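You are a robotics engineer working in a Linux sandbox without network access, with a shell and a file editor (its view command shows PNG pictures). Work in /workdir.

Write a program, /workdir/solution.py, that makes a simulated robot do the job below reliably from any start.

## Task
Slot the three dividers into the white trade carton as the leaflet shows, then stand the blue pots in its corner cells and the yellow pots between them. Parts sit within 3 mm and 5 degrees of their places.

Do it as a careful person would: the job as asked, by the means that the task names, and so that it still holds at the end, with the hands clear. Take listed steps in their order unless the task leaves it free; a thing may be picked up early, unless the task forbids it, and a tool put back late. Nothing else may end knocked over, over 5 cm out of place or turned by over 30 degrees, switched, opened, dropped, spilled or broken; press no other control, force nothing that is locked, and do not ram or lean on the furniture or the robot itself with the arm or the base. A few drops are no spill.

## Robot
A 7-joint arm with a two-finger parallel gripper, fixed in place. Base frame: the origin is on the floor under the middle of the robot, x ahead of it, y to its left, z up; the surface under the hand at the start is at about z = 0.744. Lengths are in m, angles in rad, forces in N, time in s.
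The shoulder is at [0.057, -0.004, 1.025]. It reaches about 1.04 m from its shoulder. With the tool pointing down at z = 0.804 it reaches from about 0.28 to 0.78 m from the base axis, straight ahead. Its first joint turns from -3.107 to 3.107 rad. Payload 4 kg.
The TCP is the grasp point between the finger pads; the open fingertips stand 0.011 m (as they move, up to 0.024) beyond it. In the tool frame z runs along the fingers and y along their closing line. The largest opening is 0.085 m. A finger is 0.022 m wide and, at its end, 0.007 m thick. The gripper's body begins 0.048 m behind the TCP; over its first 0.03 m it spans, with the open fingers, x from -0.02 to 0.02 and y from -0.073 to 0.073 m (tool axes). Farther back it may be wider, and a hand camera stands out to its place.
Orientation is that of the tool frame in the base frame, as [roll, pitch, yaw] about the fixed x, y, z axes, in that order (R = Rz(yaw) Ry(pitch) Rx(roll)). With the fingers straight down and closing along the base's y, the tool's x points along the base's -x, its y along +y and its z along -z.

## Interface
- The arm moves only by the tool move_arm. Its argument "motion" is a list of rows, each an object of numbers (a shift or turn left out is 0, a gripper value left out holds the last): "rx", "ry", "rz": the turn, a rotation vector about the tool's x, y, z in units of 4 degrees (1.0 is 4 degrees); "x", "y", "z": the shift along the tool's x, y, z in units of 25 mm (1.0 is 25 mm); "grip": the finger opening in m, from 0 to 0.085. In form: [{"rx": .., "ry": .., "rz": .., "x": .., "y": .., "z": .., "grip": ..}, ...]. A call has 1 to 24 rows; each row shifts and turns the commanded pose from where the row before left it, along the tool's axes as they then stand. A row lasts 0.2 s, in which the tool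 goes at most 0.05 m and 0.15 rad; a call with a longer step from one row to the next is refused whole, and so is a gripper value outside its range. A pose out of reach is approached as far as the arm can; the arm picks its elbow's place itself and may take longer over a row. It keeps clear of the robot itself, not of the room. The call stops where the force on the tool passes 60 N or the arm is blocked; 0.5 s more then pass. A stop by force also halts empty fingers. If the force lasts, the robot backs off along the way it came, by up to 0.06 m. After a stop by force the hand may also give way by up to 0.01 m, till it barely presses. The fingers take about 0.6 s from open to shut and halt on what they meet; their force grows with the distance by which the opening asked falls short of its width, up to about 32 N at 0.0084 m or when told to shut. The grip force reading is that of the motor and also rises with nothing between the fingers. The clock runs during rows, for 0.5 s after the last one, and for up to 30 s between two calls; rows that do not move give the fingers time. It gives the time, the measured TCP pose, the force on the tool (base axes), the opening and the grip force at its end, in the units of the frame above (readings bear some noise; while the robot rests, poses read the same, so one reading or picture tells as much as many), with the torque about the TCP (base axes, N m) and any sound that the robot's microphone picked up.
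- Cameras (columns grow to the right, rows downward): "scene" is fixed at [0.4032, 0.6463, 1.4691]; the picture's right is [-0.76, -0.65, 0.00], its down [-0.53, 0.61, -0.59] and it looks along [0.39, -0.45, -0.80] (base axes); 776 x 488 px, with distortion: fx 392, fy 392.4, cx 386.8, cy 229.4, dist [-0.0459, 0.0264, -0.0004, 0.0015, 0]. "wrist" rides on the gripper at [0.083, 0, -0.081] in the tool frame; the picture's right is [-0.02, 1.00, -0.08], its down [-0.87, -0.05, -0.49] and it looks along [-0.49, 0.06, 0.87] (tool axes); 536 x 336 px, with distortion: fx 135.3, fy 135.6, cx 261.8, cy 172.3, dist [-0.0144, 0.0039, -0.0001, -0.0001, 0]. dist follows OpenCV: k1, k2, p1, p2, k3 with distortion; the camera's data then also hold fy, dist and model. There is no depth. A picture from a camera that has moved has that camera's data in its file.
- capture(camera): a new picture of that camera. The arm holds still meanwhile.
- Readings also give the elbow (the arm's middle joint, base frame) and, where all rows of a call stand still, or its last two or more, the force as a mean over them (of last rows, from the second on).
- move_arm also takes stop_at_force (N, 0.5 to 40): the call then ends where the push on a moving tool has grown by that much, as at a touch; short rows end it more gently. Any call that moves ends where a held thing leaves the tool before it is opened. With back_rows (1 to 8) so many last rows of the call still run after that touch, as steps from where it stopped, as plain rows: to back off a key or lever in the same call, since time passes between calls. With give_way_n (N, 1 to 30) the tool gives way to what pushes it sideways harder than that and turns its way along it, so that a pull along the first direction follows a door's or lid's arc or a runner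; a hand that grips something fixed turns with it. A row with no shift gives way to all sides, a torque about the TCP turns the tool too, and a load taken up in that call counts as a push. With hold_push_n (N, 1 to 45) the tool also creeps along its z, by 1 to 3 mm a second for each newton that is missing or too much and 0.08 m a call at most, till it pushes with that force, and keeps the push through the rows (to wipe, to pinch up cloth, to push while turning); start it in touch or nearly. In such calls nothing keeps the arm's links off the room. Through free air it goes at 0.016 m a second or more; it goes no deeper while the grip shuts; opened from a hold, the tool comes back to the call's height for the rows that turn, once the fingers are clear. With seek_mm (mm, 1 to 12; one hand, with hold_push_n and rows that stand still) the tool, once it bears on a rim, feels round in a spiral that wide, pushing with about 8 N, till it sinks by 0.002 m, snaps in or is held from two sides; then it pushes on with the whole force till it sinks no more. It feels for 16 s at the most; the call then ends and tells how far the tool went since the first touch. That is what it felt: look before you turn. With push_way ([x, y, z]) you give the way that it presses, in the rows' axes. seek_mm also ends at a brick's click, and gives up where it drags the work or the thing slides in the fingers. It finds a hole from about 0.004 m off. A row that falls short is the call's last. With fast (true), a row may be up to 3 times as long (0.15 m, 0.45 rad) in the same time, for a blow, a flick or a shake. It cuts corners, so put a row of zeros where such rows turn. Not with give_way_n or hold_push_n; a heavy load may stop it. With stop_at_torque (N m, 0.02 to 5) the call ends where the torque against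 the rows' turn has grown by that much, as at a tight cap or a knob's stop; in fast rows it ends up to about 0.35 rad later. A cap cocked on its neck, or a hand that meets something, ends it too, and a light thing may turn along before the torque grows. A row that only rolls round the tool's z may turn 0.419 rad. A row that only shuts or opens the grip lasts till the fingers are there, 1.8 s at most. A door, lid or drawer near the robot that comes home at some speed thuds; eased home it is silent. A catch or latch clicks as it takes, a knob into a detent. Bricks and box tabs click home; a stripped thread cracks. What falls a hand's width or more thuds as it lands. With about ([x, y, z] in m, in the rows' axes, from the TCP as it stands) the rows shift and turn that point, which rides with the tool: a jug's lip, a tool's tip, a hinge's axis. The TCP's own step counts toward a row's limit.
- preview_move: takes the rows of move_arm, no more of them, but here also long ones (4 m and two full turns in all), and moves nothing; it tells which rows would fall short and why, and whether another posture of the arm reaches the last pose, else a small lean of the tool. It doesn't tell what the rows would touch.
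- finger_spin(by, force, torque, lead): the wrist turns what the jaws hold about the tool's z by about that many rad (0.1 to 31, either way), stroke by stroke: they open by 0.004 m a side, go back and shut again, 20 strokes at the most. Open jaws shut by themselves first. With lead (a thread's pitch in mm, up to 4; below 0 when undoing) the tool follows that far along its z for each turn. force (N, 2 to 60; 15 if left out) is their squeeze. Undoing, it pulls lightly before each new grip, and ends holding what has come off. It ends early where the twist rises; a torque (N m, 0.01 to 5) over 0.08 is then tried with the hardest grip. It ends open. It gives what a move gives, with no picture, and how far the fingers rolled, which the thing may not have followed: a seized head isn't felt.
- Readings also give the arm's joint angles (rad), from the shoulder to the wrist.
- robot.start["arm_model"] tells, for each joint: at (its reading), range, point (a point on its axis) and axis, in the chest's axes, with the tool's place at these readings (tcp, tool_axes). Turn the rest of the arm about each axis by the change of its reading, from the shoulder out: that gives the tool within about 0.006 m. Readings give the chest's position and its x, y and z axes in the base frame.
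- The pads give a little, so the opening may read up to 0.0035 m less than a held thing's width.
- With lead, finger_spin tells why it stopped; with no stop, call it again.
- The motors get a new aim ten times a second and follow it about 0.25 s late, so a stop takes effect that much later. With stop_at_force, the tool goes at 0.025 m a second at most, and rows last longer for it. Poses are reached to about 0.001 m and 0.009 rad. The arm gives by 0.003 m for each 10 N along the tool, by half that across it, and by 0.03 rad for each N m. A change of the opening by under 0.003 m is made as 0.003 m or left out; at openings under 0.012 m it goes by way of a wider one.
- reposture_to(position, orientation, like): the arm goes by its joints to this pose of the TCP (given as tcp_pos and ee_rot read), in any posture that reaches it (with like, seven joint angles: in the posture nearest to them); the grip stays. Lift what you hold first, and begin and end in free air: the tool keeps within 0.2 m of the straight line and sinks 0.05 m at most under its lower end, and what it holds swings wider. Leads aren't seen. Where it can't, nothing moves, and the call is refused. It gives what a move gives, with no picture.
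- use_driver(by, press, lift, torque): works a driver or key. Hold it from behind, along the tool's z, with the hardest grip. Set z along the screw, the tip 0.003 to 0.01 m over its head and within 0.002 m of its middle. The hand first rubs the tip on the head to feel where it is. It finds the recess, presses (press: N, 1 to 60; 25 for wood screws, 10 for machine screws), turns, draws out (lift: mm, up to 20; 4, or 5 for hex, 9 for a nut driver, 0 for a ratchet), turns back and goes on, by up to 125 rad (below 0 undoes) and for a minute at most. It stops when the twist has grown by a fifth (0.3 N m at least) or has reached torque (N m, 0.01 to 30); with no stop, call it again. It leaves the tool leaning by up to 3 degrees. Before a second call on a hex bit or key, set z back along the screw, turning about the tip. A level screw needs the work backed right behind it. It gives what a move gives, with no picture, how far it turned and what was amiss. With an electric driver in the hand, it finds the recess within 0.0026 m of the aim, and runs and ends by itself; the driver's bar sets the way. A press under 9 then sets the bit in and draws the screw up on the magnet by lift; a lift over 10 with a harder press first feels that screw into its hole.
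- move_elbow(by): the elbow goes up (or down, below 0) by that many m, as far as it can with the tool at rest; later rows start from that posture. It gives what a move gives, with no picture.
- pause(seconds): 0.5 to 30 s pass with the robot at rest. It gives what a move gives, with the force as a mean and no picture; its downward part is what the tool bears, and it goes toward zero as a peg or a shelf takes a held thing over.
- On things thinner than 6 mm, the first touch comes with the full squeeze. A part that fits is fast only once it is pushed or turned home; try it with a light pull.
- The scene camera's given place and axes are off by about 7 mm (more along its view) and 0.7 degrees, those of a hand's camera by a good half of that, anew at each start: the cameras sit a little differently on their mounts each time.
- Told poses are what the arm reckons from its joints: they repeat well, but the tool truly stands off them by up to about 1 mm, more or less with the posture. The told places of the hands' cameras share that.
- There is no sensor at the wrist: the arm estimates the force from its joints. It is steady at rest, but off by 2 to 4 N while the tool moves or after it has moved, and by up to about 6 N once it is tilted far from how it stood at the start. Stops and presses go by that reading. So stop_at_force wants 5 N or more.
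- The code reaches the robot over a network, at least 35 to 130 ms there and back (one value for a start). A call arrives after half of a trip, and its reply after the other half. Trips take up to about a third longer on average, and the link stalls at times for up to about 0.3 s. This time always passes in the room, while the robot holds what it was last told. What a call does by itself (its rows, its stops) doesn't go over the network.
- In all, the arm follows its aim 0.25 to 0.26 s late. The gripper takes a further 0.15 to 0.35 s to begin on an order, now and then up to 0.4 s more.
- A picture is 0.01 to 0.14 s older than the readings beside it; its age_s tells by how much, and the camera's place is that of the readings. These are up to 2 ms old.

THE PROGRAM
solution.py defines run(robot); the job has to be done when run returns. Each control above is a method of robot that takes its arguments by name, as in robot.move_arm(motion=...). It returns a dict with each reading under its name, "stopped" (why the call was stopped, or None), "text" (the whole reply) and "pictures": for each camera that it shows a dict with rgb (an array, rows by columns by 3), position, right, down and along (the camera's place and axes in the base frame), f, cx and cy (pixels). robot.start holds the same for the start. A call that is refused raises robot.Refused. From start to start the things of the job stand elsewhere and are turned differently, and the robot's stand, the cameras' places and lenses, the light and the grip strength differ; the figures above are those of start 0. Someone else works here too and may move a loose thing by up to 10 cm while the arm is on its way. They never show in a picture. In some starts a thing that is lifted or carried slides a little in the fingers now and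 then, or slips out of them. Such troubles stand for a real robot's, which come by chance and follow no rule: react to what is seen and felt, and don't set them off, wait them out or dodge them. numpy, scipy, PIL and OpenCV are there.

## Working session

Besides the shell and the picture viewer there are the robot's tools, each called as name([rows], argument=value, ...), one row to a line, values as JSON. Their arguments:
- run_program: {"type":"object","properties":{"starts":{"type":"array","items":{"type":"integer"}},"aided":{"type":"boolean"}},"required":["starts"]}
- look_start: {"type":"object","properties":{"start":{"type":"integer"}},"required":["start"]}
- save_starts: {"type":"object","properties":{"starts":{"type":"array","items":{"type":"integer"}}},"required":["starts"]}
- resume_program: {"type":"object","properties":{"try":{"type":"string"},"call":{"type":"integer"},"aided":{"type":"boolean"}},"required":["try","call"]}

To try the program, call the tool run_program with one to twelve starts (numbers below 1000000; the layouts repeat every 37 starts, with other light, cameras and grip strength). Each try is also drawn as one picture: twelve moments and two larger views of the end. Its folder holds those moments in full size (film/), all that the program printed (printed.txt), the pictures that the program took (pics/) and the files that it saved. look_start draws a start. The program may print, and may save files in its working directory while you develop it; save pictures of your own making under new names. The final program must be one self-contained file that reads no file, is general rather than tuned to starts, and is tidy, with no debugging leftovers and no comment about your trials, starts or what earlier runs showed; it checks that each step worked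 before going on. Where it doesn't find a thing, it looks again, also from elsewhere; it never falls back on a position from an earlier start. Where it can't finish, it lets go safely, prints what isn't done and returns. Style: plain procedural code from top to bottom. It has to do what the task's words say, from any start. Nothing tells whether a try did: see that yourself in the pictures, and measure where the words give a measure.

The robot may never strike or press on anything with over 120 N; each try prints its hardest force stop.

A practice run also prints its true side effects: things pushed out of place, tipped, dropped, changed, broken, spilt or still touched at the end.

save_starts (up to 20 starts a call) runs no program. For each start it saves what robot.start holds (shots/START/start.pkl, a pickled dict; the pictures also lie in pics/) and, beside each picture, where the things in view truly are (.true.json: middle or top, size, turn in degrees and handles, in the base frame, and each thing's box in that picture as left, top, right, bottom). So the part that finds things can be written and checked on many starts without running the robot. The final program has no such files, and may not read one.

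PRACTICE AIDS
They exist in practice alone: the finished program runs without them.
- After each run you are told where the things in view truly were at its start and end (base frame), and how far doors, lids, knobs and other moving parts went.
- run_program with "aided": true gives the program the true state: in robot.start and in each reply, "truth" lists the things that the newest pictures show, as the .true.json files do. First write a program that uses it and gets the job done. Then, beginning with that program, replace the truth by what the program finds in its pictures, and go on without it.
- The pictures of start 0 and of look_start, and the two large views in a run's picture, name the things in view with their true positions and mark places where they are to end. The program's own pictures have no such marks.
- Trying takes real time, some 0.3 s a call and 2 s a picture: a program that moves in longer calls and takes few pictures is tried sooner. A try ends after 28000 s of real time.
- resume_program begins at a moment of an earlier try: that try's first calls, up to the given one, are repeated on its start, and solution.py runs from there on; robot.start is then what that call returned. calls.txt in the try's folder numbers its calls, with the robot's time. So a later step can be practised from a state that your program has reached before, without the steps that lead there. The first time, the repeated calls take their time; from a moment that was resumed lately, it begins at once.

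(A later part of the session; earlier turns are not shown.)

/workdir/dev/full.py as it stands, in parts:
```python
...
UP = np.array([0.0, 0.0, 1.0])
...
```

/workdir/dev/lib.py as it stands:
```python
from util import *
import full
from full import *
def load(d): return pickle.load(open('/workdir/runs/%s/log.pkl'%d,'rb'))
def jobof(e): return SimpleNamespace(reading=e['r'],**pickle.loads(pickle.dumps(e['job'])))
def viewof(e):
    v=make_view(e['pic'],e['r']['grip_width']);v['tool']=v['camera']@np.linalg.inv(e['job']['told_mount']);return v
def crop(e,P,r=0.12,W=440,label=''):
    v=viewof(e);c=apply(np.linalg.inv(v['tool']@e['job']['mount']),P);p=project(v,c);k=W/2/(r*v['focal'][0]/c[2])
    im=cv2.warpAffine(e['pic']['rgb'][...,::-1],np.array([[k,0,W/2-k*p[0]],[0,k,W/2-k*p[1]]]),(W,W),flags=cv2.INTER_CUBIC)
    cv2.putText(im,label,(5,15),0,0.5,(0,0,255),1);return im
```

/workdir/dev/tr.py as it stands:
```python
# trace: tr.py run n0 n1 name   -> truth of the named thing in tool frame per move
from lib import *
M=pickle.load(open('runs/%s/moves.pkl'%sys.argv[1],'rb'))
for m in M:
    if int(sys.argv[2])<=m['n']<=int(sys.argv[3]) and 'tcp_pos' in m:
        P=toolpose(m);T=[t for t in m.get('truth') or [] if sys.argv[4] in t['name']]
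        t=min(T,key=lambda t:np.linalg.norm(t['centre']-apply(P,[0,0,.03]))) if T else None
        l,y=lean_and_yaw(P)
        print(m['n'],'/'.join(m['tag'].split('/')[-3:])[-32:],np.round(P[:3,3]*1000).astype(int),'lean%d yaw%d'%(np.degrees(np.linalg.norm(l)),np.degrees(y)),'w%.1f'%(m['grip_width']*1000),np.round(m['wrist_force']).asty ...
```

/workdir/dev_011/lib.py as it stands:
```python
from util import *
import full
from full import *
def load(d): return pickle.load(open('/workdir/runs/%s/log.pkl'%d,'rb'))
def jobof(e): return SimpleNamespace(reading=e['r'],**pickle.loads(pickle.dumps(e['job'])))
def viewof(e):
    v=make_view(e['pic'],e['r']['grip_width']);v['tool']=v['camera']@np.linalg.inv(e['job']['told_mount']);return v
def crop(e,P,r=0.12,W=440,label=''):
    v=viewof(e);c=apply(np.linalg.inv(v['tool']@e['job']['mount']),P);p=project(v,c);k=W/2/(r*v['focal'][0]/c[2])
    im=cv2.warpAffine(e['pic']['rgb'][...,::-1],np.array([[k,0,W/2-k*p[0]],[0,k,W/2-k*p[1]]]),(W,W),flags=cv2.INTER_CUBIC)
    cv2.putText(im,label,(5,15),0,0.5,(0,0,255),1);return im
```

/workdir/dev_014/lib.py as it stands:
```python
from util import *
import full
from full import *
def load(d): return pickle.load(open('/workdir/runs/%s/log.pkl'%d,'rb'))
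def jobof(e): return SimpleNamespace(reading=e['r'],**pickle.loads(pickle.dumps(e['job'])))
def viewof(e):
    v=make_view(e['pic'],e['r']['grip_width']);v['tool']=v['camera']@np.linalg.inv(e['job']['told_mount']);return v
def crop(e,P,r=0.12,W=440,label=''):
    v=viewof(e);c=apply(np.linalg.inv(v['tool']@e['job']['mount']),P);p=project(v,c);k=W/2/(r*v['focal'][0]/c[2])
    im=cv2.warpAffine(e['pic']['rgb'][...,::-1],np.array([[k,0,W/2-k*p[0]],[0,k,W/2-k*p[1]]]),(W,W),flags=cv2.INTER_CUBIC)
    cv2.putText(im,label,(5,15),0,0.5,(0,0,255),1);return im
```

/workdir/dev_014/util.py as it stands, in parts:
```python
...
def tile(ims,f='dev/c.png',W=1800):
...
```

run_program(starts=[0,1,2,3,4,5,7,8,9,10], aided=true)

```text
start 0: the program ran to its end; ended at 822 s after 333 calls; force stops 0; side effects: none; picture: runs/016_start0/film.png
truly, at the start (base frame, m): white trade carton middle [0.594, 0.126, 0.771], turned -94.0 degrees; long divider middle [0.577, 0.325, 0.776], turned 65.0 degrees; short divider middle [0.543, 0.341, 0.776], turned 65.0 degrees; short divider middle [0.508, 0.357, 0.776], turned 65.0 degrees; blue tab pot middle [0.546, -0.007, 0.785], turned 120.0 degrees; blue tab pot middle [0.579, -0.104, 0.785], turned -82.0 degrees; blue tab pot middle [0.568, -0.168, 0.785], turned -121.0 degrees; blue tab pot middle [0.503, -0.084, 0.785], turned 125.0 degrees; yellow sleeve pot middle [0.618, -0.02, 0.785], turned -50.0 degrees; yellow sleeve pot middle [0.511, -0.166, 0.785], turned -16.0 degrees; grey pot tray middle [0.554, -0.095, 0.751], turned -104.0 degrees; trade pack leaflet middle [0.806, 0.025, 0.876], turned -86.0 degrees; green knob middle [0.431, -0.34, 0.763], turned 96.0 degrees; divider block middle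 [0.543, 0.341, 0.753], turned -115.0 degrees
truly, at the end (base frame, m): white trade carton middle [0.589, 0.134, 0.771], turned -95.0 degrees; long divider middle [0.589, 0.133, 0.772], turned 85.0 degrees; short divider middle [0.586, 0.109, 0.772], turned -4.0 degrees; short divider middle [0.591, 0.159, 0.772], turned 174.0 degrees; blue tab pot middle [0.546, -0.008, 0.785], turned 120.0 degrees; blue tab pot middle [0.579, -0.104, 0.785], turned -82.0 degrees; blue tab pot middle [0.568, -0.169, 0.785], turned -121.0 degrees; blue tab pot middle [0.503, -0.084, 0.785], turned 125.0 degrees; yellow sleeve pot middle [0.618, -0.02, 0.785], turned -50.0 degrees; yellow sleeve pot middle [0.51, -0.167, 0.785], turned -17.0 degrees; divider block middle [0.54, 0.343, 0.753], turned -115.0 degrees; grey pot tray middle [0.554, -0.095, 0.751], turned -104.0 degrees; trade pack leaflet middle [0.806, 0.025, 0.876], turned -86.0 degrees

start 1: the program ran to its end; ended at 1256 s after 420 calls; force stops 0; side effects: none; picture: runs/016_start1/film.png
truly, at the start (base frame, m): white trade carton middle [0.581, 0.021, 0.772], turned -164.0 degrees; long divider middle [0.703, 0.202, 0.777], turned 67.0 degrees; short divider middle [0.666, 0.218, 0.777], turned 67.0 degrees; short divider middle [0.629, 0.233, 0.777], turned 67.0 degrees; blue tab pot middle [0.456, -0.106, 0.786], turned 96.0 degrees; blue tab pot middle [0.489, -0.19, 0.786], turned -1.0 degrees; blue tab pot middle [0.487, -0.261, 0.786], turned -8.0 degrees; blue tab pot middle [0.435, -0.161, 0.786], turned -36.0 degrees; yellow sleeve pot middle [0.515, -0.121, 0.786], turned 52.0 degrees; yellow sleeve pot middle [0.403, -0.235, 0.786], turned -135.0 degrees;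 grey pot tray middle [0.467, -0.184, 0.75], turned -105.0 degrees; green knob middle [0.284, -0.392, 0.762], turned 80.0 degrees; grid bar middle [0.398, -0.495, 0.766], turned -101.0 degrees; grid bar middle [0.441, -0.504, 0.766], turned -101.0 degrees; grid bar middle [0.484, -0.512, 0.766], turned -101.0 degrees; grid bar middle [0.527, -0.521, 0.766], turned -101.0 degrees
truly, at the end (base frame, m): white trade carton middle [0.579, 0.008, 0.772], turned -172.0 degrees; long divider middle [0.58, 0.008, 0.773], turned -172.0 degrees; short divider middle [0.64, 0.206, 0.765], turned 64.0 degrees; short divider middle [0.553, 0.004, 0.773], turned 97.0 degrees; blue tab pot middle [0.456, -0.106, 0.786], turned 96.0 degrees; blue tab pot middle [0.489, -0.19, 0.786], turned -1.0 degrees; blue tab pot middle [0.487, -0.261, 0.786], turned -8.0 degrees; blue tab pot middle [0.435, -0.161, 0.786], turned -36.0 degrees; yellow sleeve pot middle [0.515, -0.121, 0.786], turned 52.0 degrees; yellow sleeve pot middle [0.403, -0.235, 0.786], turned -135.0 degrees; divider block middle [0.64, 0.205, 0.753], turned -120.0 degrees; new heater bar middle [0.618, 0.411, 0.765], turned -69.0 degrees; bag sealer leaflet middle [0.902, 0.316, 0.876], turned -101.0 degrees; trade pack leaflet middle [0.796, -0.119, 0.876], turned -100.0 degrees; spares board middle [0.607, 0.441, 0.752], turned -69.0 degrees; new cover middle [0.595, 0.47, 0.76], turned -69.0 degrees

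start 2: the program ran to its end; ended at 940 s after 323 calls; force stops 0; side effects: none; picture: runs/016_start2/film.png
truly, at the start (base frame, m): white trade carton middle [0.66, 0.041, 0.778], turned -98.0 degrees; long divider middle [0.671, 0.224, 0.783], turned 51.0 degrees; short divider middle [0.641, 0.248, 0.783], turned -130.0 degrees; short divider middle [0.61, 0.272, 0.783], turned 51.0 degrees; blue tab pot middle [0.529, -0.082, 0.791], turned -142.0 degrees; blue tab pot middle [0.602, -0.176, 0.791], turned 62.0 degrees; blue tab pot middle [0.605, -0.273, 0.791], turned -109.0 degrees; blue tab pot middle [0.522, -0.184, 0.791], turned 119.0 degrees; yellow sleeve pot middle [0.594, -0.102, 0.791], turned -148.0 degrees; yellow sleeve pot middle [0.524, -0.255, 0.791], turned -9.0 degrees; divider block middle [0.641, 0.248, 0.759], turned -129.0 degrees
truly, at the end (base frame, m): white trade carton middle [0.656, 0.04, 0.778], turned -99.0 degrees; long divider middle [0.656, 0.039, 0.779], turned 81.0 degrees; short divider middle [0.652, 0.014, 0.779], turned 170.0 degrees; short divider middle [0.586, 0.307, 0.761], turned 51.0 degrees; blue tab pot middle [0.529, -0.082, 0.791], turned -142.0 degrees; blue tab pot middle [0.602, -0.176, 0.791], turned 62.0 degrees; blue tab pot middle [0.605, -0.273, 0.791], turned -109.0 degrees; blue tab pot middle [0.522, -0.184, 0.791], turned 119.0 degrees; yellow sleeve pot middle [0.594, -0.102, 0.791], turned -148.0 degrees; yellow sleeve pot middle [0.524, -0.255, 0.791], turned -9.0 degrees; divider block middle [0.638, 0.25, 0.759], turned -129.0 degrees; new heater bar middle [0.738, 0.435, 0.771], turned -119.0 degrees; spares board middle [0.753, 0.463, 0.759], turned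 -119.0 degrees; new cover middle [0.769, 0.49, 0.767], turned -119.0 degrees; teal bag sealer middle [0.802, 0.609, 0.807], turned -111.0 degrees; bag sealer leaflet middle [0.999, 0.275, 0.882], turned -105.0 degrees
truly, parts that move: bag sealer arm turns from 0 (shut) to 108 (open) degrees: 108 at the start, 108 to 108 on the way, 108 at the end

start 3: the program ran to its end; ended at 649 s after 194 calls; force stops 0; side effects: none; picture: runs/016_start3/film.png
truly, at the start (base frame, m): white trade carton middle [0.673, 0.125, 0.761], turned 17.0 degrees; long divider middle [0.723, 0.309, 0.766], turned 90.0 degrees; short divider middle [0.685, 0.309, 0.766], turned 90.0 degrees; short divider middle [0.647, 0.31, 0.766], turned 90.0 degrees; blue tab pot middle [0.49, -0.068, 0.775], turned -43.0 degrees; blue tab pot middle [0.559, -0.151, 0.775], turned -96.0 degrees; blue tab pot middle [0.564, -0.22, 0.775], turned -100.0 degrees; blue tab pot middle [0.493, -0.132, 0.775], turned -30.0 degrees; yellow sleeve pot middle [0.577, -0.074, 0.775], turned -98.0 degrees; yellow sleeve pot middle [0.483, -0.234, 0.775], turned -51.0 degrees; divider block middle [0.685, 0.309, 0.743], turned -90.0 degrees; new heater bar middle [0.644, 0.461, 0.756], turned -95.0 degrees; spares board middle [0.647, 0.493, 0.743], turned -95.0 degrees; new cover middle [0.65, 0.525, 0.751], turned -95.0 degrees
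truly, at the end (base frame, m): white trade carton middle [0.673, 0.125, 0.761], turned 17.0 degrees; long divider middle [0.71, 0.321, 0.747], turned 91.0 degrees; short divider middle [0.643, 0.309, 0.766], turned 91.0 degrees; short divider middle [0.605, 0.309, 0.766], turned 91.0 degrees; blue tab pot middle [0.49, -0.068, 0.775], turned -43.0 degrees; blue tab pot middle [0.559, -0.151, 0.775], turned -96.0 degrees; blue tab pot middle [0.564, -0.22, 0.775], turned -100.0 degrees; blue tab pot middle [0.493, -0.132, 0.775], turned -30.0 degrees; yellow sleeve pot middle [0.577, -0.074, 0.775], turned -98.0 degrees; yellow sleeve pot middle [0.483, -0.234, 0.775], turned -51.0 degrees; divider block middle [0.646, 0.311, 0.743], turned -89.0 degrees; new heater bar middle [0.644, 0.461, 0.756], turned -95.0 degrees; bag sealer leaflet middle [0.937, 0.368, 0.867], turned -99.0 degrees; spares board middle [0.647, 0.493, 0.743], turned -95.0 degrees; new cover middle [0.65, 0.525, 0.751], turned -95.0 degrees; bag sealer arm middle [0.849, 0.687, 0.963], turned to 108.0 degrees (shut 0.0, open 108.0)
truly, parts that move: bag sealer arm turns from 0 (shut) to 108 (open) degrees: 108 at the start, 108 to 108 on the way, 108 at the end

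start 4: the program ran to its end; ended at 679 s after 203 calls; force stops 0; side effects: none; picture: runs/016_start4/film.png
truly, at the start (base frame, m): white trade carton middle [0.672, 0.115, 0.76], turned -111.0 degrees; long divider middle [0.669, 0.33, 0.765], turned 96.0 degrees; short divider middle [0.63, 0.326, 0.765], turned 96.0 degrees; short divider middle [0.591, 0.322, 0.765], turned 96.0 degrees; blue tab pot middle [0.613, -0.026, 0.773], turned -7.0 degrees; blue tab pot middle [0.642, -0.132, 0.773], turned 77.0 degrees; blue tab pot middle [0.615, -0.207, 0.774], turned -50.0 degrees; blue tab pot middle [0.583, -0.115, 0.773], turned 101.0 degrees; yellow sleeve pot middle [0.672, -0.072, 0.774], turned -9.0 degrees; yellow sleeve pot middle [0.544, -0.182, 0.774], turned -75.0 degrees; grey pot tray middle [0.611, -0.123, 0.738], turned -110.0 degrees; green knob middle [0.398, -0.364, 0.75], turned 81.0 degrees; trade pack leaflet middle [0.892, -0.06, 0.864], turned -100.0 degrees; grid bar middle [0.578, -0.418, 0.754], turned -80.0 degrees; grid bar middle [0.62, -0.411, 0.754], turned -80.0 degrees; grid bar middle [0.534, -0.426, 0.754], turned -80.0 degrees
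truly, at the end (base frame, m): white trade carton middle [0.675, 0.099, 0.76], turned -110.0 degrees; long divider middle [0.75, 0.316, 0.755], turned 112.0 degrees; short divider middle [0.729, 0.322, 0.752], turned 103.0 degrees; short divider middle [0.683, 0.287, 0.765], turned 102.0 degrees; blue tab pot middle [0.613, -0.026, 0.773], turned -7.0 degrees; blue tab pot middle [0.642, -0.132, 0.773], turned 77.0 degrees; blue tab pot middle [0.615, -0.207, 0.774], turned -50.0 degrees; blue tab pot middle [0.583, -0.115, 0.773], turned 101.0 degrees; yellow sleeve pot middle [0.672, -0.072, 0.774], turned -9.0 degrees; yellow sleeve pot middle [0.544, -0.182, 0.774], turned -75.0 degrees; divider block middle [0.725, 0.295, 0.741], turned -78.0 degrees; new heater bar middle [0.721, 0.488, 0.752], turned -89.0 degrees; bag sealer leaflet middle [0.961, 0.396, 0.864], turned -103.0 degrees; spares board middle [0.72, 0.518, 0.74], turned -89.0 degrees; new cover middle [0.72, 0.547, 0.748], turned -89.0 degrees; trade pack leaflet middle [0.892, -0.06, 0.864], turned -100.0 degrees

start 5: the program ran to its end; ended at 557 s after 174 calls; force stops 0; side effects: none; picture: runs/016_start5/film.png
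truly, at the start (base frame, m): white trade carton middle [0.629, 0.136, 0.767], turned -101.0 degrees; long divider middle [0.532, 0.27, 0.771], turned 97.0 degrees; short divider middle [0.492, 0.266, 0.771], turned 97.0 degrees; short divider middle [0.453, 0.261, 0.771], turned 97.0 degrees; blue tab pot middle [0.484, -0.056, 0.78], turned -93.0 degrees; blue tab pot middle [0.582, -0.112, 0.78], turned 64.0 degrees; blue tab pot middle [0.589, -0.187, 0.78], turned 74.0 degrees; blue tab pot middle [0.492, -0.138, 0.78], turned -105.0 degrees; yellow sleeve pot middle [0.552, -0.053, 0.78], turned 171.0 degrees; yellow sleeve pot middle [0.535, -0.207, 0.78], turned -114.0 degrees; divider block middle [0.492, 0.266, 0.748], turned -83.0 degrees; grey pot tray middle [0.542, -0.127, 0.745], turned -78.0 degrees; trade pack leaflet middle [0.836, -0.024, 0.871], turned -84.0 degrees
truly, at the end (base frame, m): white trade carton middle [0.632, 0.135, 0.767], turned -102.0 degrees; long divider middle [0.565, 0.266, 0.753], turned 91.0 degrees; short divider middle [0.49, 0.265, 0.771], turned 97.0 degrees; short divider middle [0.454, 0.261, 0.771], turned 97.0 degrees; blue tab pot middle [0.484, -0.056, 0.78], turned -93.0 degrees; blue tab pot middle [0.582, -0.112, 0.78], turned 64.0 degrees; blue tab pot middle [0.589, -0.187, 0.78], turned 74.0 degrees; blue tab pot middle [0.492, -0.138, 0.78], turned -105.0 degrees; yellow sleeve pot middle [0.552, -0.053, 0.78], turned 171.0 degrees; yellow sleeve pot middle [0.535, -0.207, 0.78], turned -114.0 degrees; divider block middle [0.493, 0.266, 0.748], turned -83.0 degrees; new heater bar middle [0.608, 0.496, 0.76], turned -74.0 degrees; spares board middle [0.599, 0.527, 0.747], turned -74.0 degrees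; new cover middle [0.59, 0.559, 0.756], turned -74.0 degrees; bag sealer leaflet middle [0.861, 0.443, 0.871], turned -97.0 degrees; trade pack leaflet middle [0.836, -0.024, 0.871], turned -84.0 degrees

start 7: the program ran to its end; ended at 574 s after 253 calls; force stops 0; side effects: none; picture: runs/016_start7/film.png
truly, at the start (base frame, m): white trade carton middle [0.641, 0.005, 0.768], turned 7.0 degrees; long divider middle [0.67, 0.218, 0.773], turned 68.0 degrees; short divider middle [0.635, 0.232, 0.773], turned 68.0 degrees; short divider middle [0.601, 0.245, 0.773], turned 68.0 degrees; blue tab pot middle [0.55, -0.155, 0.781], turned 72.0 degrees; blue tab pot middle [0.623, -0.251, 0.781], turned 118.0 degrees; blue tab pot middle [0.61, -0.314, 0.781], turned -109.0 degrees; blue tab pot middle [0.542, -0.233, 0.781], turned -96.0 degrees; yellow sleeve pot middle [0.642, -0.149, 0.781], turned 83.0 degrees; yellow sleeve pot middle [0.537, -0.306, 0.781], turned -98.0 degrees; divider block middle [0.635, 0.232, 0.75], turned -112.0 degrees
truly, at the end (base frame, m): white trade carton middle [0.641, 0.009, 0.768], turned 7.0 degrees; long divider middle [0.641, 0.008, 0.769], turned -173.0 degrees; short divider middle [0.616, 0.005, 0.769], turned 97.0 degrees; short divider middle [0.666, 0.011, 0.769], turned 97.0 degrees; blue tab pot middle [0.55, -0.155, 0.781], turned 72.0 degrees; blue tab pot middle [0.623, -0.251, 0.781], turned 118.0 degrees; blue tab pot middle [0.61, -0.314, 0.781], turned -109.0 degrees; blue tab pot middle [0.542, -0.233, 0.781], turned -96.0 degrees; yellow sleeve pot middle [0.642, -0.149, 0.781], turned 83.0 degrees; yellow sleeve pot middle [0.537, -0.306, 0.781], turned -98.0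 degrees; grey pot tray middle [0.588, -0.235, 0.748], turned -97.0 degrees; trade pack leaflet middle [0.884, -0.171, 0.874], turned -99.0 degrees; divider block middle [0.622, 0.237, 0.75], turned -111.0 degrees

start 8: the program ran to its end; ended at 796 s after 343 calls; force stops 0; side effects: none; picture: runs/016_start8/film.png
truly, at the start (base frame, m): white trade carton middle [0.513, 0.284, 0.761], turned -94.0 degrees; long divider middle [0.472, 0.496, 0.766], turned 104.0 degrees; short divider middle [0.434, 0.487, 0.766], turned 104.0 degrees; short divider middle [0.397, 0.478, 0.766], turned 104.0 degrees; blue tab pot middle [0.482, 0.036, 0.775], turned 100.0 degrees; blue tab pot middle [0.568, 0.001, 0.775], turned -44.0 degrees; blue tab pot middle [0.608, -0.067, 0.775], turned 104.0 degrees; blue tab pot middle [0.491, -0.041, 0.775], turned -180.0 degrees; yellow sleeve pot middle [0.546, 0.062, 0.775], turned 72.0 degrees; yellow sleeve pot middle [0.506, -0.095, 0.775], turned -37.0 degrees; divider block middle [0.434, 0.487, 0.742], turned -76.0 degrees; new heater bar middle [0.379, 0.623, 0.753], turned -71.0 degrees
truly, at the end (base frame, m): white trade carton middle [0.497, 0.292, 0.761], turned -91.0 degrees; long divider middle [0.497, 0.292, 0.762], turned 89.0 degrees; short divider middle [0.497, 0.266, 0.762], turned -180.0 degrees; short divider middle [0.498, 0.318, 0.762], turned -1.0 degrees; blue tab pot middle [0.482, 0.036, 0.775], turned 100.0 degrees; blue tab pot middle [0.568, 0.001, 0.775], turned -44.0 degrees; blue tab pot middle [0.608, -0.067, 0.775], turned 104.0 degrees; blue tab pot middle [0.491, -0.041, 0.775], turned -180.0 degrees; yellow sleeve pot middle [0.546, 0.062, 0.775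], turned 72.0 degrees; yellow sleeve pot middle [0.506, -0.095, 0.775], turned -37.0 degrees; trade pack leaflet middle [0.789, 0.162, 0.865], turned -80.0 degrees; divider block middle [0.432, 0.496, 0.742], turned -76.0 degrees; grey pot tray middle [0.537, -0.017, 0.74], turned -74.0 degrees; bag sealer leaflet middle [0.698, 0.63, 0.865], turned -76.0 degrees; new heater bar middle [0.379, 0.623, 0.753], turned -71.0 degrees; spares board middle [0.369, 0.651, 0.741], turned -71.0 degrees
truly, parts that move: bag sealer arm turns from 0 (shut) to 108 (open) degrees: 108 at the start, 108 to 108 on the way, 108 at the end

start 9: the program ran to its end; ended at 604 s after 193 calls; force stops 0; side effects: none; picture: runs/016_start9/film.png
truly, at the start (base frame, m): white trade carton middle [0.608, -0.102, 0.776], turned -88.0 degrees; long divider middle [0.691, 0.173, 0.781], turned 97.0 degrees; short divider middle [0.654, 0.169, 0.781], turned 97.0 degrees; short divider middle [0.618, 0.164, 0.781], turned 97.0 degrees; blue tab pot middle [0.516, -0.25, 0.79], turned -70.0 degrees; blue tab pot middle [0.576, -0.339, 0.79], turned 131.0 degrees; blue tab pot middle [0.563, -0.407, 0.79], turned 115.0 degrees; blue tab pot middle [0.511, -0.316, 0.79], turned -32.0 degrees; yellow sleeve pot middle [0.585, -0.253, 0.79], turned -141.0 degrees; yellow sleeve pot middle [0.491, -0.376, 0.79], turned 68.0 degrees; grey pot tray middle [0.535, -0.32, 0.757], turned -105.0 degrees; green knob middle [0.349, -0.471, 0.769], turned 70.0 degrees; trade pack leaflet middle [0.845, -0.266, 0.882], turned -102.0 degrees
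truly, at the end (base frame, m): white trade carton middle [0.608, -0.102, 0.776], turned -88.0 degrees; long divider middle [0.721, 0.171, 0.762], turned 97.0 degrees; short divider middle [0.653, 0.168, 0.781], turned 97.0 degrees; short divider middle [0.617, 0.164, 0.781], turned 97.0 degrees; blue tab pot middle [0.516, -0.25, 0.79], turned -70.0 degrees; blue tab pot middle [0.576, -0.339, 0.79], turned 131.0 degrees; blue tab pot middle [0.563, -0.407, 0.79], turned 115.0 degrees; blue tab pot middle [0.511, -0.316, 0.79], turned -32.0 degrees; yellow sleeve pot middle [0.585, -0.253, 0.79], turned -141.0 degrees; yellow sleeve pot middle [0.491, -0.376, 0.79], turned 68.0 degrees; divider block middle [0.653, 0.168, 0.759], turned -83.0 degrees; bag sealer leaflet middle [0.963, 0.177, 0.882], turned -104.0 degrees; new heater bar middle [0.7, 0.353, 0.77], turned -141.0 degrees; spares board middle [0.723, 0.372, 0.758], turned -141.0 degrees; new cover middle [0.746, 0.39, 0.767], turned -141.0 degrees; bag sealer arm middle [0.941, 0.485, 0.959], turned to 108.0 degrees (shut 0.0, open 108.0)
truly, parts that move: bag sealer arm turns from 0 (shut) to 108 (open) degrees: 108 at the start, 108 to 108 on the way, 108 at the end

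start 10: the program ran to its end; ended at 703 s after 273 calls; force stops 0; side effects: none; picture: runs/016_start10/film.png
truly, at the start (base frame, m): white trade carton middle [0.625, 0.379, 0.76], turned 154.0 degrees; long divider middle [0.564, 0.588, 0.765], turned 98.0 degrees; short divider middle [0.528, 0.583, 0.765], turned 98.0 degrees; short divider middle [0.491, 0.578, 0.765], turned 98.0 degrees; blue tab pot middle [0.539, 0.181, 0.774], turned -9.0 degrees; blue tab pot middle [0.654, 0.167, 0.774], turned 90.0 degrees; blue tab pot middle [0.689, 0.126, 0.774], turned 163.0 degrees; blue tab pot middle [0.6, 0.129, 0.774], turned 29.0 degrees; yellow sleeve pot middle [0.596, 0.237, 0.774], turned -83.0 degrees; yellow sleeve pot middle [0.647, 0.063, 0.774], turned 55.0 degrees; divider block middle [0.528, 0.583, 0.743], turned -82.0 degrees
truly, at the end (base frame, m): white trade carton middle [0.626, 0.374, 0.76], turned 154.0 degrees; long divider middle [0.626, 0.374, 0.761], turned -26.0 degrees; short divider middle [0.604, 0.385, 0.761], turned 64.0 degrees; short divider middle [0.648, 0.364, 0.761], turned -115.0 degrees; blue tab pot middle [0.539, 0.181, 0.774], turned -9.0 degrees; blue tab pot middle [0.654, 0.167, 0.774], turned 90.0 degrees; blue tab pot middle [0.689, 0.126, 0.774], turned 163.0 degrees; blue tab pot middle [0.6, 0.129, 0.774], turned 29.0 degrees; yellow sleeve pot middle [0.596, 0.237, 0.774], turned -83.0 degrees; yellow sleeve pot middle [0.647, 0.062, 0.774], turned 55.0 degrees; grey pot tray middle [0.623, 0.155, 0.741], turned -49.0 degrees; trade pack leaflet middle [0.882, 0.316, 0.866], turned -80.0 degrees; divider block middle [0.527, 0.583, 0.743], turned -83.0 degrees
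```

```bash
cd /workdir; cat > dev/ev2.py <<'E'
import re,sys,glob
for d in sorted(glob.glob('runs/%s_*'%sys.argv[1])):
    o=[];n=0
    for l in open(d+'/printed.txt'):
        m=re.match(r'\[(\d+)\]',l)
        if m: n=m[1]
        l=l.strip()
        if l.startswith('NOTE true'): o.append('\n   [%s] '%n+re.sub(r'[ ]+',' ',l[10:].replace('.','').replace('in block ',''))+' s'+sh)
        elif l.startswith('NOTE stray'): sh=str(max(eval(l[11:l.index(']')+1])))
        elif l.startswith('NOTE fork'): o.append('fork'+str(list(eval(l[10:]).values())).replace(' ',''))
        elif l.startswith('NOTE edge'): o.append('edge%.0f'%float(l.split()[-1]))
        elif l.startswith(('NOTE regrip','NOTE overhang')): o.append('%s%.1f'%(l.split()[1],1000*float(l.split()[-1])))
        elif l.startswith('SETBACK'): o.append('!'+' '.join(l.split(') ',1)[-1].split()[-4:]))
        elif l.startswith(('CRASH','Not done','NOTE')) or 'Error' in l: o.append(l[:60])
        elif 'out of reach' in l: o.append('OOR')
    print(d[5:],' '.join(o))
E
python dev/ev2.py 016
```

```text
016_start0 !not in the fingers 
   [65] 0 [35 57 27] tilt 1 err [ -5 42 -12] 25 s0.71 fork[0.0,-15,10,0,0.0,0.009] !get round the part 
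   [84] 0 [35 57 27] tilt 0 err [-1 0 -4] 2 s0.9 fork[0.0,0,-2,0,0.0,0.022] !not under the divider !not in the fingers 
   [153] 1 [48 42 40] tilt 12 err [-1 -1 -4] 11 s0.9 fork[0.0,0,7,0,0.0,0.022] !not under the divider !not in the fingers 
   [223] 2 [39 30 21] tilt 90 err [-1 0 -1] 87 s0.86 fork[4.6,-30,57,0,0.0,0.009] !not in the fingers 
   [243] 2 [38 26 21] tilt 90 err [ 1 -2 -9] 90 s0.86 edge10 !fingers round the divider 
   [262] 2 [11 15 21] tilt 90 err [ 0 -1 -0] 95 s0.92 edge0 fork[0.0,-60,30,0,0.0,0.022] regrip8.7 overhang0.8
016_start1 !not in the fingers 
   [65] 0 [10 41 40] tilt 5 err [-1 1 -3] 6 s0.72 fork[0.0,0,-3,0,0.0,0.022] !not under the divider !not in the fingers 
   [134] 1 [24 1 42] tilt 9 err [-18 -41 -32] 93 s0.64 edge18 !get to its place 
   [152] 1 [19 5 41] tilt 12 err [-18 -42 -27] 78 s0.93 edge9 !not in the fingers 
   [185] 1 [23 4 40] tilt 11 err [-28 -45 -24] 82 s0.89 edge10 !not in the fingers 
   [217] 1 [11 4 40] tilt 11 err [-20 -51 -29] 70 s0.95 fork[0.0,0,-1,0,0.0,0.022] !not under the divider 
   [263] 2 [11 5 40] tilt 11 err [-25 -51 -33] 58 s0.95 edge22 !fingers round the divider 
   [283] 2 [-2 26 22] tilt 90 err [-12 -40 -11] 71 s0.95 edge14 !fingers round the divider 
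   [302] 2 [ 1 -10 22] tilt 90 err [ 24 -50 -12] 66 s0.95 edge18 !fingers round the divider !not to be seen !not to be seen !not to be seen 
   [363] 2 [ 1 -9 22] tilt 90 err [ 15 -52 -8] 78 s0.94 edge9 !not in the fingers 
   [395] 2 [ 0 -5 22] tilt 90 err [ 11 -51 -7] 80 s0.95 edge7 !not in the fingers Not done: the second short divider: the part is not in the f
016_start10 !not in the fingers 
   [66] 0 [45 45 44] tilt 0 err [-1 -1 -3] 2 s0.8 fork[0.0,0,2,-16,0.0,0.022] !not under the divider !not in the fingers 
   [137] 1 [ 7 6 44] tilt 0 err [ 6 43 -23] 28 s0.63 fork[3.3,0,-28,-16,-0.023,0.016] !not in the fingers 
   [158] 1 [ 8 -12 21] tilt 90 err [-5 47 0] 71 s0.61 fork[1.0,0,-2,0,-0.023,0.022] !not under the divider 
   [206] 2 [ 7 -11 21] tilt 90 err [-1 -0 2] 88 s0.74 edge0 fork[0.0,-60,30,0,0.0,0.022] !not under the divider
016_start2 !not in the fingers 
   [66] 0 [ 2 42 35] tilt 8 err [-1 1 -6] 12 s0.79 fork[0.9,0,12,0,0.0,0.022] !not under the divider !not in the fingers 
   [133] 1 [50 50 45] tilt 0 err [ 1 -0 -4] 2 s0.8 fork[0.0,0,2,0,0.0,0.022] !not under the divider !not in the fingers 
   [201] 2 [ -8 -68 15] tilt 114 err [0 0 0] 117 s0.93 edge4 !fingers round the divider 
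   [220] 2 [ -9 -71 14] tilt 115 err [-1 0 -0] 118 s0.93 edge7 !fingers round the divider 
   [239] 2 [-10 -73 13] tilt 114 err [-1 0 -0] 118 s0.96 edge9 !fingers round the divider 
   [258] 2 [-10 -74 12] tilt 114 err [-1 0 1] 117 s0.95 edge10 !fingers round the divider 
   [277] 2 [-11 -75 12] tilt 114 err [-1 -0 0] 117 s0.94 edge10 !fingers round the divider 
   [296] 2 [-11 -76 12] tilt 113 err [-1 0 0] 117 s0.93 edge11 !fingers round the divider 
   [315] 2 [-11 -76 12] tilt 113 err [-1 1 0] 117 s0.94 edge11 !fingers round the divider Not done: the second short divider: there is no room for the
016_start3 !not in the fingers 
   [66] 0 [ 9 67 14] tilt 118 err [ 1 0 -1] 121 s0.85 edge16 OOR OOR !fingers round the divider 
   [86] 0 [ 5 65 14] tilt 119 err [1 0 0] 122 s0.98 edge14 OOR OOR !fingers round the divider 
   [106] 0 [-0 63 15] tilt 121 err [ 1 0 -1] 123 s0.95 edge14 OOR OOR !fingers round the divider 
   [126] 0 [-1 64 15] tilt 120 err [ 0 1 -1] 122 s0.95 edge10 OOR OOR !fingers round the divider 
   [146] 0 [-1 65 14] tilt 119 err [ 1 1 -0] 122 s0.94 edge11 OOR OOR !fingers round the divider 
   [166] 0 [-6 64 14] tilt 119 err [1 0 0] 122 s0.95 edge11 OOR OOR !fingers round the divider 
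   [186] 0 [-9 63 15] tilt 121 err [ 1 0 -0] 123 s0.96 edge9 OOR OOR !fingers round the divider Not done: the long divider: there is no room for the fingers
016_start4 !not in the fingers 
   [65] 0 [11 18 36] tilt 53 err [-0 -0 -1] 52 s0.94 fork[1.0,0,-52,0,0.0,0.016] !not in the fingers 
   [85] 0 [ 9 12 25] tilt 90 err [ 0 -0 0] 90 s0.97 edge10 !not in the fingers 
   [117] 0 [ 8 -2 25] tilt 90 err [ 47 10 -29] 18 s0.93 edge39 OOR OOR !fingers round the divider 
   [137] 0 [ 9 14 25] tilt 90 err [ 39 17 -33] 3 s0.94 edge37 OOR OOR !fingers round the divider 
   [157] 0 [ 8 10 25] tilt 90 err [ 0 -0 1] 88 s0.95 edge14 OOR OOR !fingers round the divider 
   [176] 0 [-6 43 25] tilt 90 err [ 1 0 -0] 89 s0.93 edge122 OOR OOR !fingers round the divider 
   [195] 0 [-15 56 25] tilt 90 err [ 1 -0 0] 88 s0.96 edge246 OOR OOR !fingers round the divider Not done: the long divider: there is no room for the fingers
016_start5 !not in the fingers 
   [66] 0 [ 6 20 34] tilt 61 err [ 7 0 -2] 73 s0.67 fork[1.4,30,-43,0,0.073,0.009] !not in the fingers 
   [86] 0 [ 7 30 22] tilt 90 err [ 0 -0 1] 87 s0.81 edge13 !fingers round the divider 
   [105] 0 [ 8 64 16] tilt 57 err [ 0 -0 -1] 56 s0.91 fork[8.9,0,56,0,0.0,0.009] !not in the fingers OOR OOR OOR !get to its place OOR OOR OOR OOR !get to its place OOR OOR OOR OOR !get to its place OOR OOR OOR OOR !get to its place Not done: the long divider: the arm does not get to its plac OOR
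016_start7 !not in the fingers 
   [65] 0 [25 41 43] tilt 0 err [ 0 -0 0] 0 s0.75 fork[0.0,0,0,0,0.0,0.022] regrip7.4 overhang0.3 !not in the fingers 
   [139] 1 [17 7 43] tilt 0 err [ 0 -1 0] 0 s0.75 fork[0.0,0,0,0,0.0,0.022] !not under the divider !not in the fingers 
   [208] 2 [ 1 -35 32] tilt 5 err [-6 2 -1] 22 s0.63 fork[0.0,0,22,0,0.0,0.022] regrip4.1 overhang1.0
016_start8 !not in the fingers 
   [65] 0 [31 35 40] tilt 10 err [-3 4 -4] 10 s0.72 fork[4.9,0,-9,0,0.0,0.022] !not under the divider !not under the divider !not under the divider !not under the divider !not under the divider regrip1.7 overhang-5.7 !does not go in !not in the fingers 
   [233] 1 [97 15 41] tilt 22 err [-0 1 -3] 23 s0.63 fork[0.0,0,-3,0,0.0,0.022] !not under the divider !not in the fingers 
   [302] 2 [ 61 -22 44] tilt 0 err [-0 1 -3] 2 s0.78 fork[0.0,0,2,0,0.0,0.022] !not under the divider
016_start9 !not in the fingers 
   [65] 0 [ 6 63 14] tilt 119 err [-1 -1 -2] 111 s0.89 edge9 !fingers round the divider 
   [85] 0 [ 6 64 13] tilt 119 err [-1 -1 -1] 110 s0.88 edge10 !fingers round the divider 
   [105] 0 [ 6 65 13] tilt 118 err [ 0 -1 2] 121 s0.85 edge4 !fingers round the divider 
   [125] 0 [ 6 65 13] tilt 118 err [ 1 -1 1] 121 s0.89 edge7 !fingers round the divider 
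   [145] 0 [ 5 65 13] tilt 118 err [ 1 -1 1] 120 s0.89 edge7 !fingers round the divider 
   [165] 0 [ 6 67 13] tilt 117 err [ 0 -0 1] 120 s0.9 edge6 !fingers round the divider 
   [185] 0 [ 6 67 13] tilt 117 err [ 1 -1 1] 120 s0.9 edge6 !fingers round the divider Not done: the long divider: there is no room for the fingers
```

```bash
cd /workdir; python dev/tr.py 016_start2 72 80 long; echo; python dev/tr.py 016_start4 68 74 long; echo;  python dev/tr.py 016_start5 106 122 long; grep -a "out of reach" runs/016_start5/printed.txt | head -4 | cut -c1-330; python - <<'E'
import sys; sys.path.insert(0,'dev')
from lib import *
ims=[]
for d,ns in (('016_start4',(63,65,83,85,115,117)),('016_start0',(63,65,221,223)),('016_start10',(135,137)),('016_start1',(132,134)),('016_start5',(64,66)),('016_start7',(206,208))):
    L=load(d)
    for e in L:
        if e['n'] in ns: ims.append(crop(e,e['job']['stock']['block'][:3,3]+UP*.02,0.11,300,d[4:]+' %d'%e['n']))
tile(ims)
E
```

```text
72 ot_divider/recover_divider/grasp [667 224 805] lean0 yaw-129 w22.4 [ 1 -1  1]  | [ 0  7 22] (8, 51.0, [0.757, 0.808])
73 grasp/take_hold/set_grip [667 224 805] lean0 yaw-129 w2.7 [ 0 -2  1]  | [ 0  0 22] (0, 51.0, [0.757, 0.808])
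74 lot_divider/recover_divider/move [667 224 865] lean0 yaw-128 w2.7 [-1 -1  1]  | [ 0  0 22] (0, 51.0, [0.818, 0.869])
75 travel/move_freely/move [662 230 890] lean0 yaw-128 w2.7 [ 0 -1  0]  | [ 0  0 22] (0, 51.0, [0.842, 0.894])
76 recover_divider/regrip/move [663 231 862] lean0 yaw-128 w2.7 [-1  0 -1]  | [ 0  0 22] (0, 51.0, [0.814, 0.866])
77 recover_divider/regrip/move [664 230 817] lean0 yaw-128 w2.7 [ 0 -1  5]  | [ 0 -1 23] (0, 51.0, [0.769, 0.82])
78 recover_divider/regrip/move [664 230 817] lean0 yaw-128 w2.7 [-2 -2 13]  | [ 0 -1 23] (0, 51.0, [0.769, 0.82])
79 rise/move_freely/move [663 231 929] lean0 yaw-128 w2.7 [ 0 -1 -1]  | [ 0  0 22] (0, 51.0, [0.882, 0.932])
80 rise/move_freely/move [664 230 938] lean0 yaw-129 w2.7 [-1 -1  0]  | [ 0  0 22] (0, 51.0, [0.891, 0.942])

68 travel/move_freely/move [640 318 838] lean1 yaw-85 w35.5 [0 0 1]  | [ 0 10 73] (53, 95.0, [0.748, 0.783])
69 recover_divider/grasp/move [641 318 823] lean1 yaw-84 w35.5 [ 1 -1  1]  | [-1  9 57] (53, 95.0, [0.748, 0.783])
70 recover_divider/grasp/move [639 317 792] lean1 yaw-84 w35.5 [0 1 2]  | [ 0 11 26] (53, 95.0, [0.748, 0.783])
71 ot_divider/recover_divider/grasp [670 319 808] lean1 yaw-85 w35.5 [0 0 1]  | [ 2  2 38] (36, 95.0, [0.747, 0.793])
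72 grasp/take_hold/set_grip [671 319 810] lean1 yaw-85 w8.0 [ 0 -1  5]  | [ 2 13 38] (36, 95.0, [0.75, 0.794])
73 rise/move_freely/move [671 319 917] lean1 yaw-85 w6.0 [1 0 0]  | [ 2  1 42] (1, 95.0, [0.85, 0.901])
74 locate_stray/move_freely/move [660 339 942] lean4 yaw-20 w84.8 [2 0 0]  | [ 10  -9 188] (90, 96.0, [0.754, 0.757])

106 rise/move_freely/move [556 263 927] lean0 yaw-193 w85.1 [-1  0 -2]  | [  0  -2 174] (57, 97.0, [0.738, 0.769])
107 travel/move_freely/move [544 265 928] lean0 yaw-82 w28.1 [0 0 0]  | [ -2  13 175] (57, 97.0, [0.738, 0.769])
108 travel/move_freely/move [544 262 831] lean0 yaw-83 w28.1 [ 0  1 -1]  | [ 1 14 78] (57, 97.0, [0.738, 0.769])
109 recover_divider/grasp/move [543 263 816] lean0 yaw-82 w28.1 [-1  0 -1]  | [ 0 13 63] (57, 97.0, [0.738, 0.769])
110 recover_divider/grasp/move [543 263 786] lean0 yaw-82 w28.1 [0 0 1]  | [ 0 14 33] (57, 97.0, [0.738, 0.769])
111 ot_divider/recover_divider/grasp [578 267 805] lean0 yaw-82 w28.1 [-1  0 -1]  | [  0 -14  52] (57, 91.0, [0.738, 0.768])
112 grasp/take_hold/set_grip [578 268 805] lean0 yaw-82 w0.0 [-1  0 -1]  | [  0 -14  52] (57, 91.0, [0.738, 0.768])
113 rise/move_freely/move [578 267 928] lean0 yaw-83 w0.0 [ 0  1 -2]  | [  0 -14 175] (57, 91.0, [0.738, 0.768])
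114 locate_stray/move_freely/move [529 282 949] lean8 yaw-18 w85.1 [ 1 -1 -1]  | [-41  24 194] (57, 91.0, [0.738, 0.768])
116 locate_stray/move_freely/move [485 235 933] lean0 yaw-108 w85.1 [ 0  1 -1]  | [ 56  65 180] (57, 91.0, [0.738, 0.768])
118 locate_stray/move_freely/move [494 265 876] lean0 yaw7 w85.1 [ 0  1 -2]  | [-70  -9 124] (57, 91.0, [0.738, 0.768])
120 locate_stray/move_freely/move [493 265 877] lean0 yaw-173 w85.1 [-1  0 -2]  | [ 71   6 124] (57, 91.0, [0.738, 0.768])
122 look_across/move_freely/move [566 267 876] lean0 yaw-19 w85.1 [-1  0 -1]  | [  1  -2 123] (57, 91.0, [0.738, 0.768])
[124] STOP attempt/slot_divider/recover_divider/locate_stray/locate_stray/look_across/move_freely/move out of reach, approached as far as the arm can: row 23 (row 23: joint 7 at its end (1 is at the shoulder); sho [-0.5, -0.8, 0.3] [0.04, -0.19, 0.06] 0.0851 [1.045, 1.419, 1.897, 1.302, 1.641, -1.923, -3.056]
[125] STOP attempt/slot_divider/recover_divider/locate_stray/locate_stray/look_across/move_freely/move out of reach, approached as far as the arm can: row 1 (row 1: joint 7 at its end (1 is at the shoulder); short [-0.2, -0.6, 0.4] [0.01, -0.15, 0.05] 0.0851 [1.045, 1.417, 1.897, 1.302, 1.641, -1.923, -3.056]
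[126] STOP attempt/slot_divider/recover_divider/locate_stray/locate_stray/look_across/move_freely/move out of reach, approached as far as the arm can: row 1 (row 1: joint 7 at its end (1 is at the shoulder); short [-0.1, -0.7, 0.9] [0.06, -0.16, -0.02] 0.0851 [1.049, 1.419, 1.897, 1.309, 1.641, -1.923, -3.053]
[127] STOP attempt/slot_divider/recover_divider/locate_stray/locate_stray/rise/move_freely/move out of reach, approached as far as the arm can: row 3 (row 3: joint 6, 7 at its end (1 is at the shoulder); sh [-0.3, 0.3, 0.0] [-0.04, -0.09, 0.1] 0.0851 [1.014, 1.426, 2.032, 1.264, 1.58, -2.053, -3.063]
```

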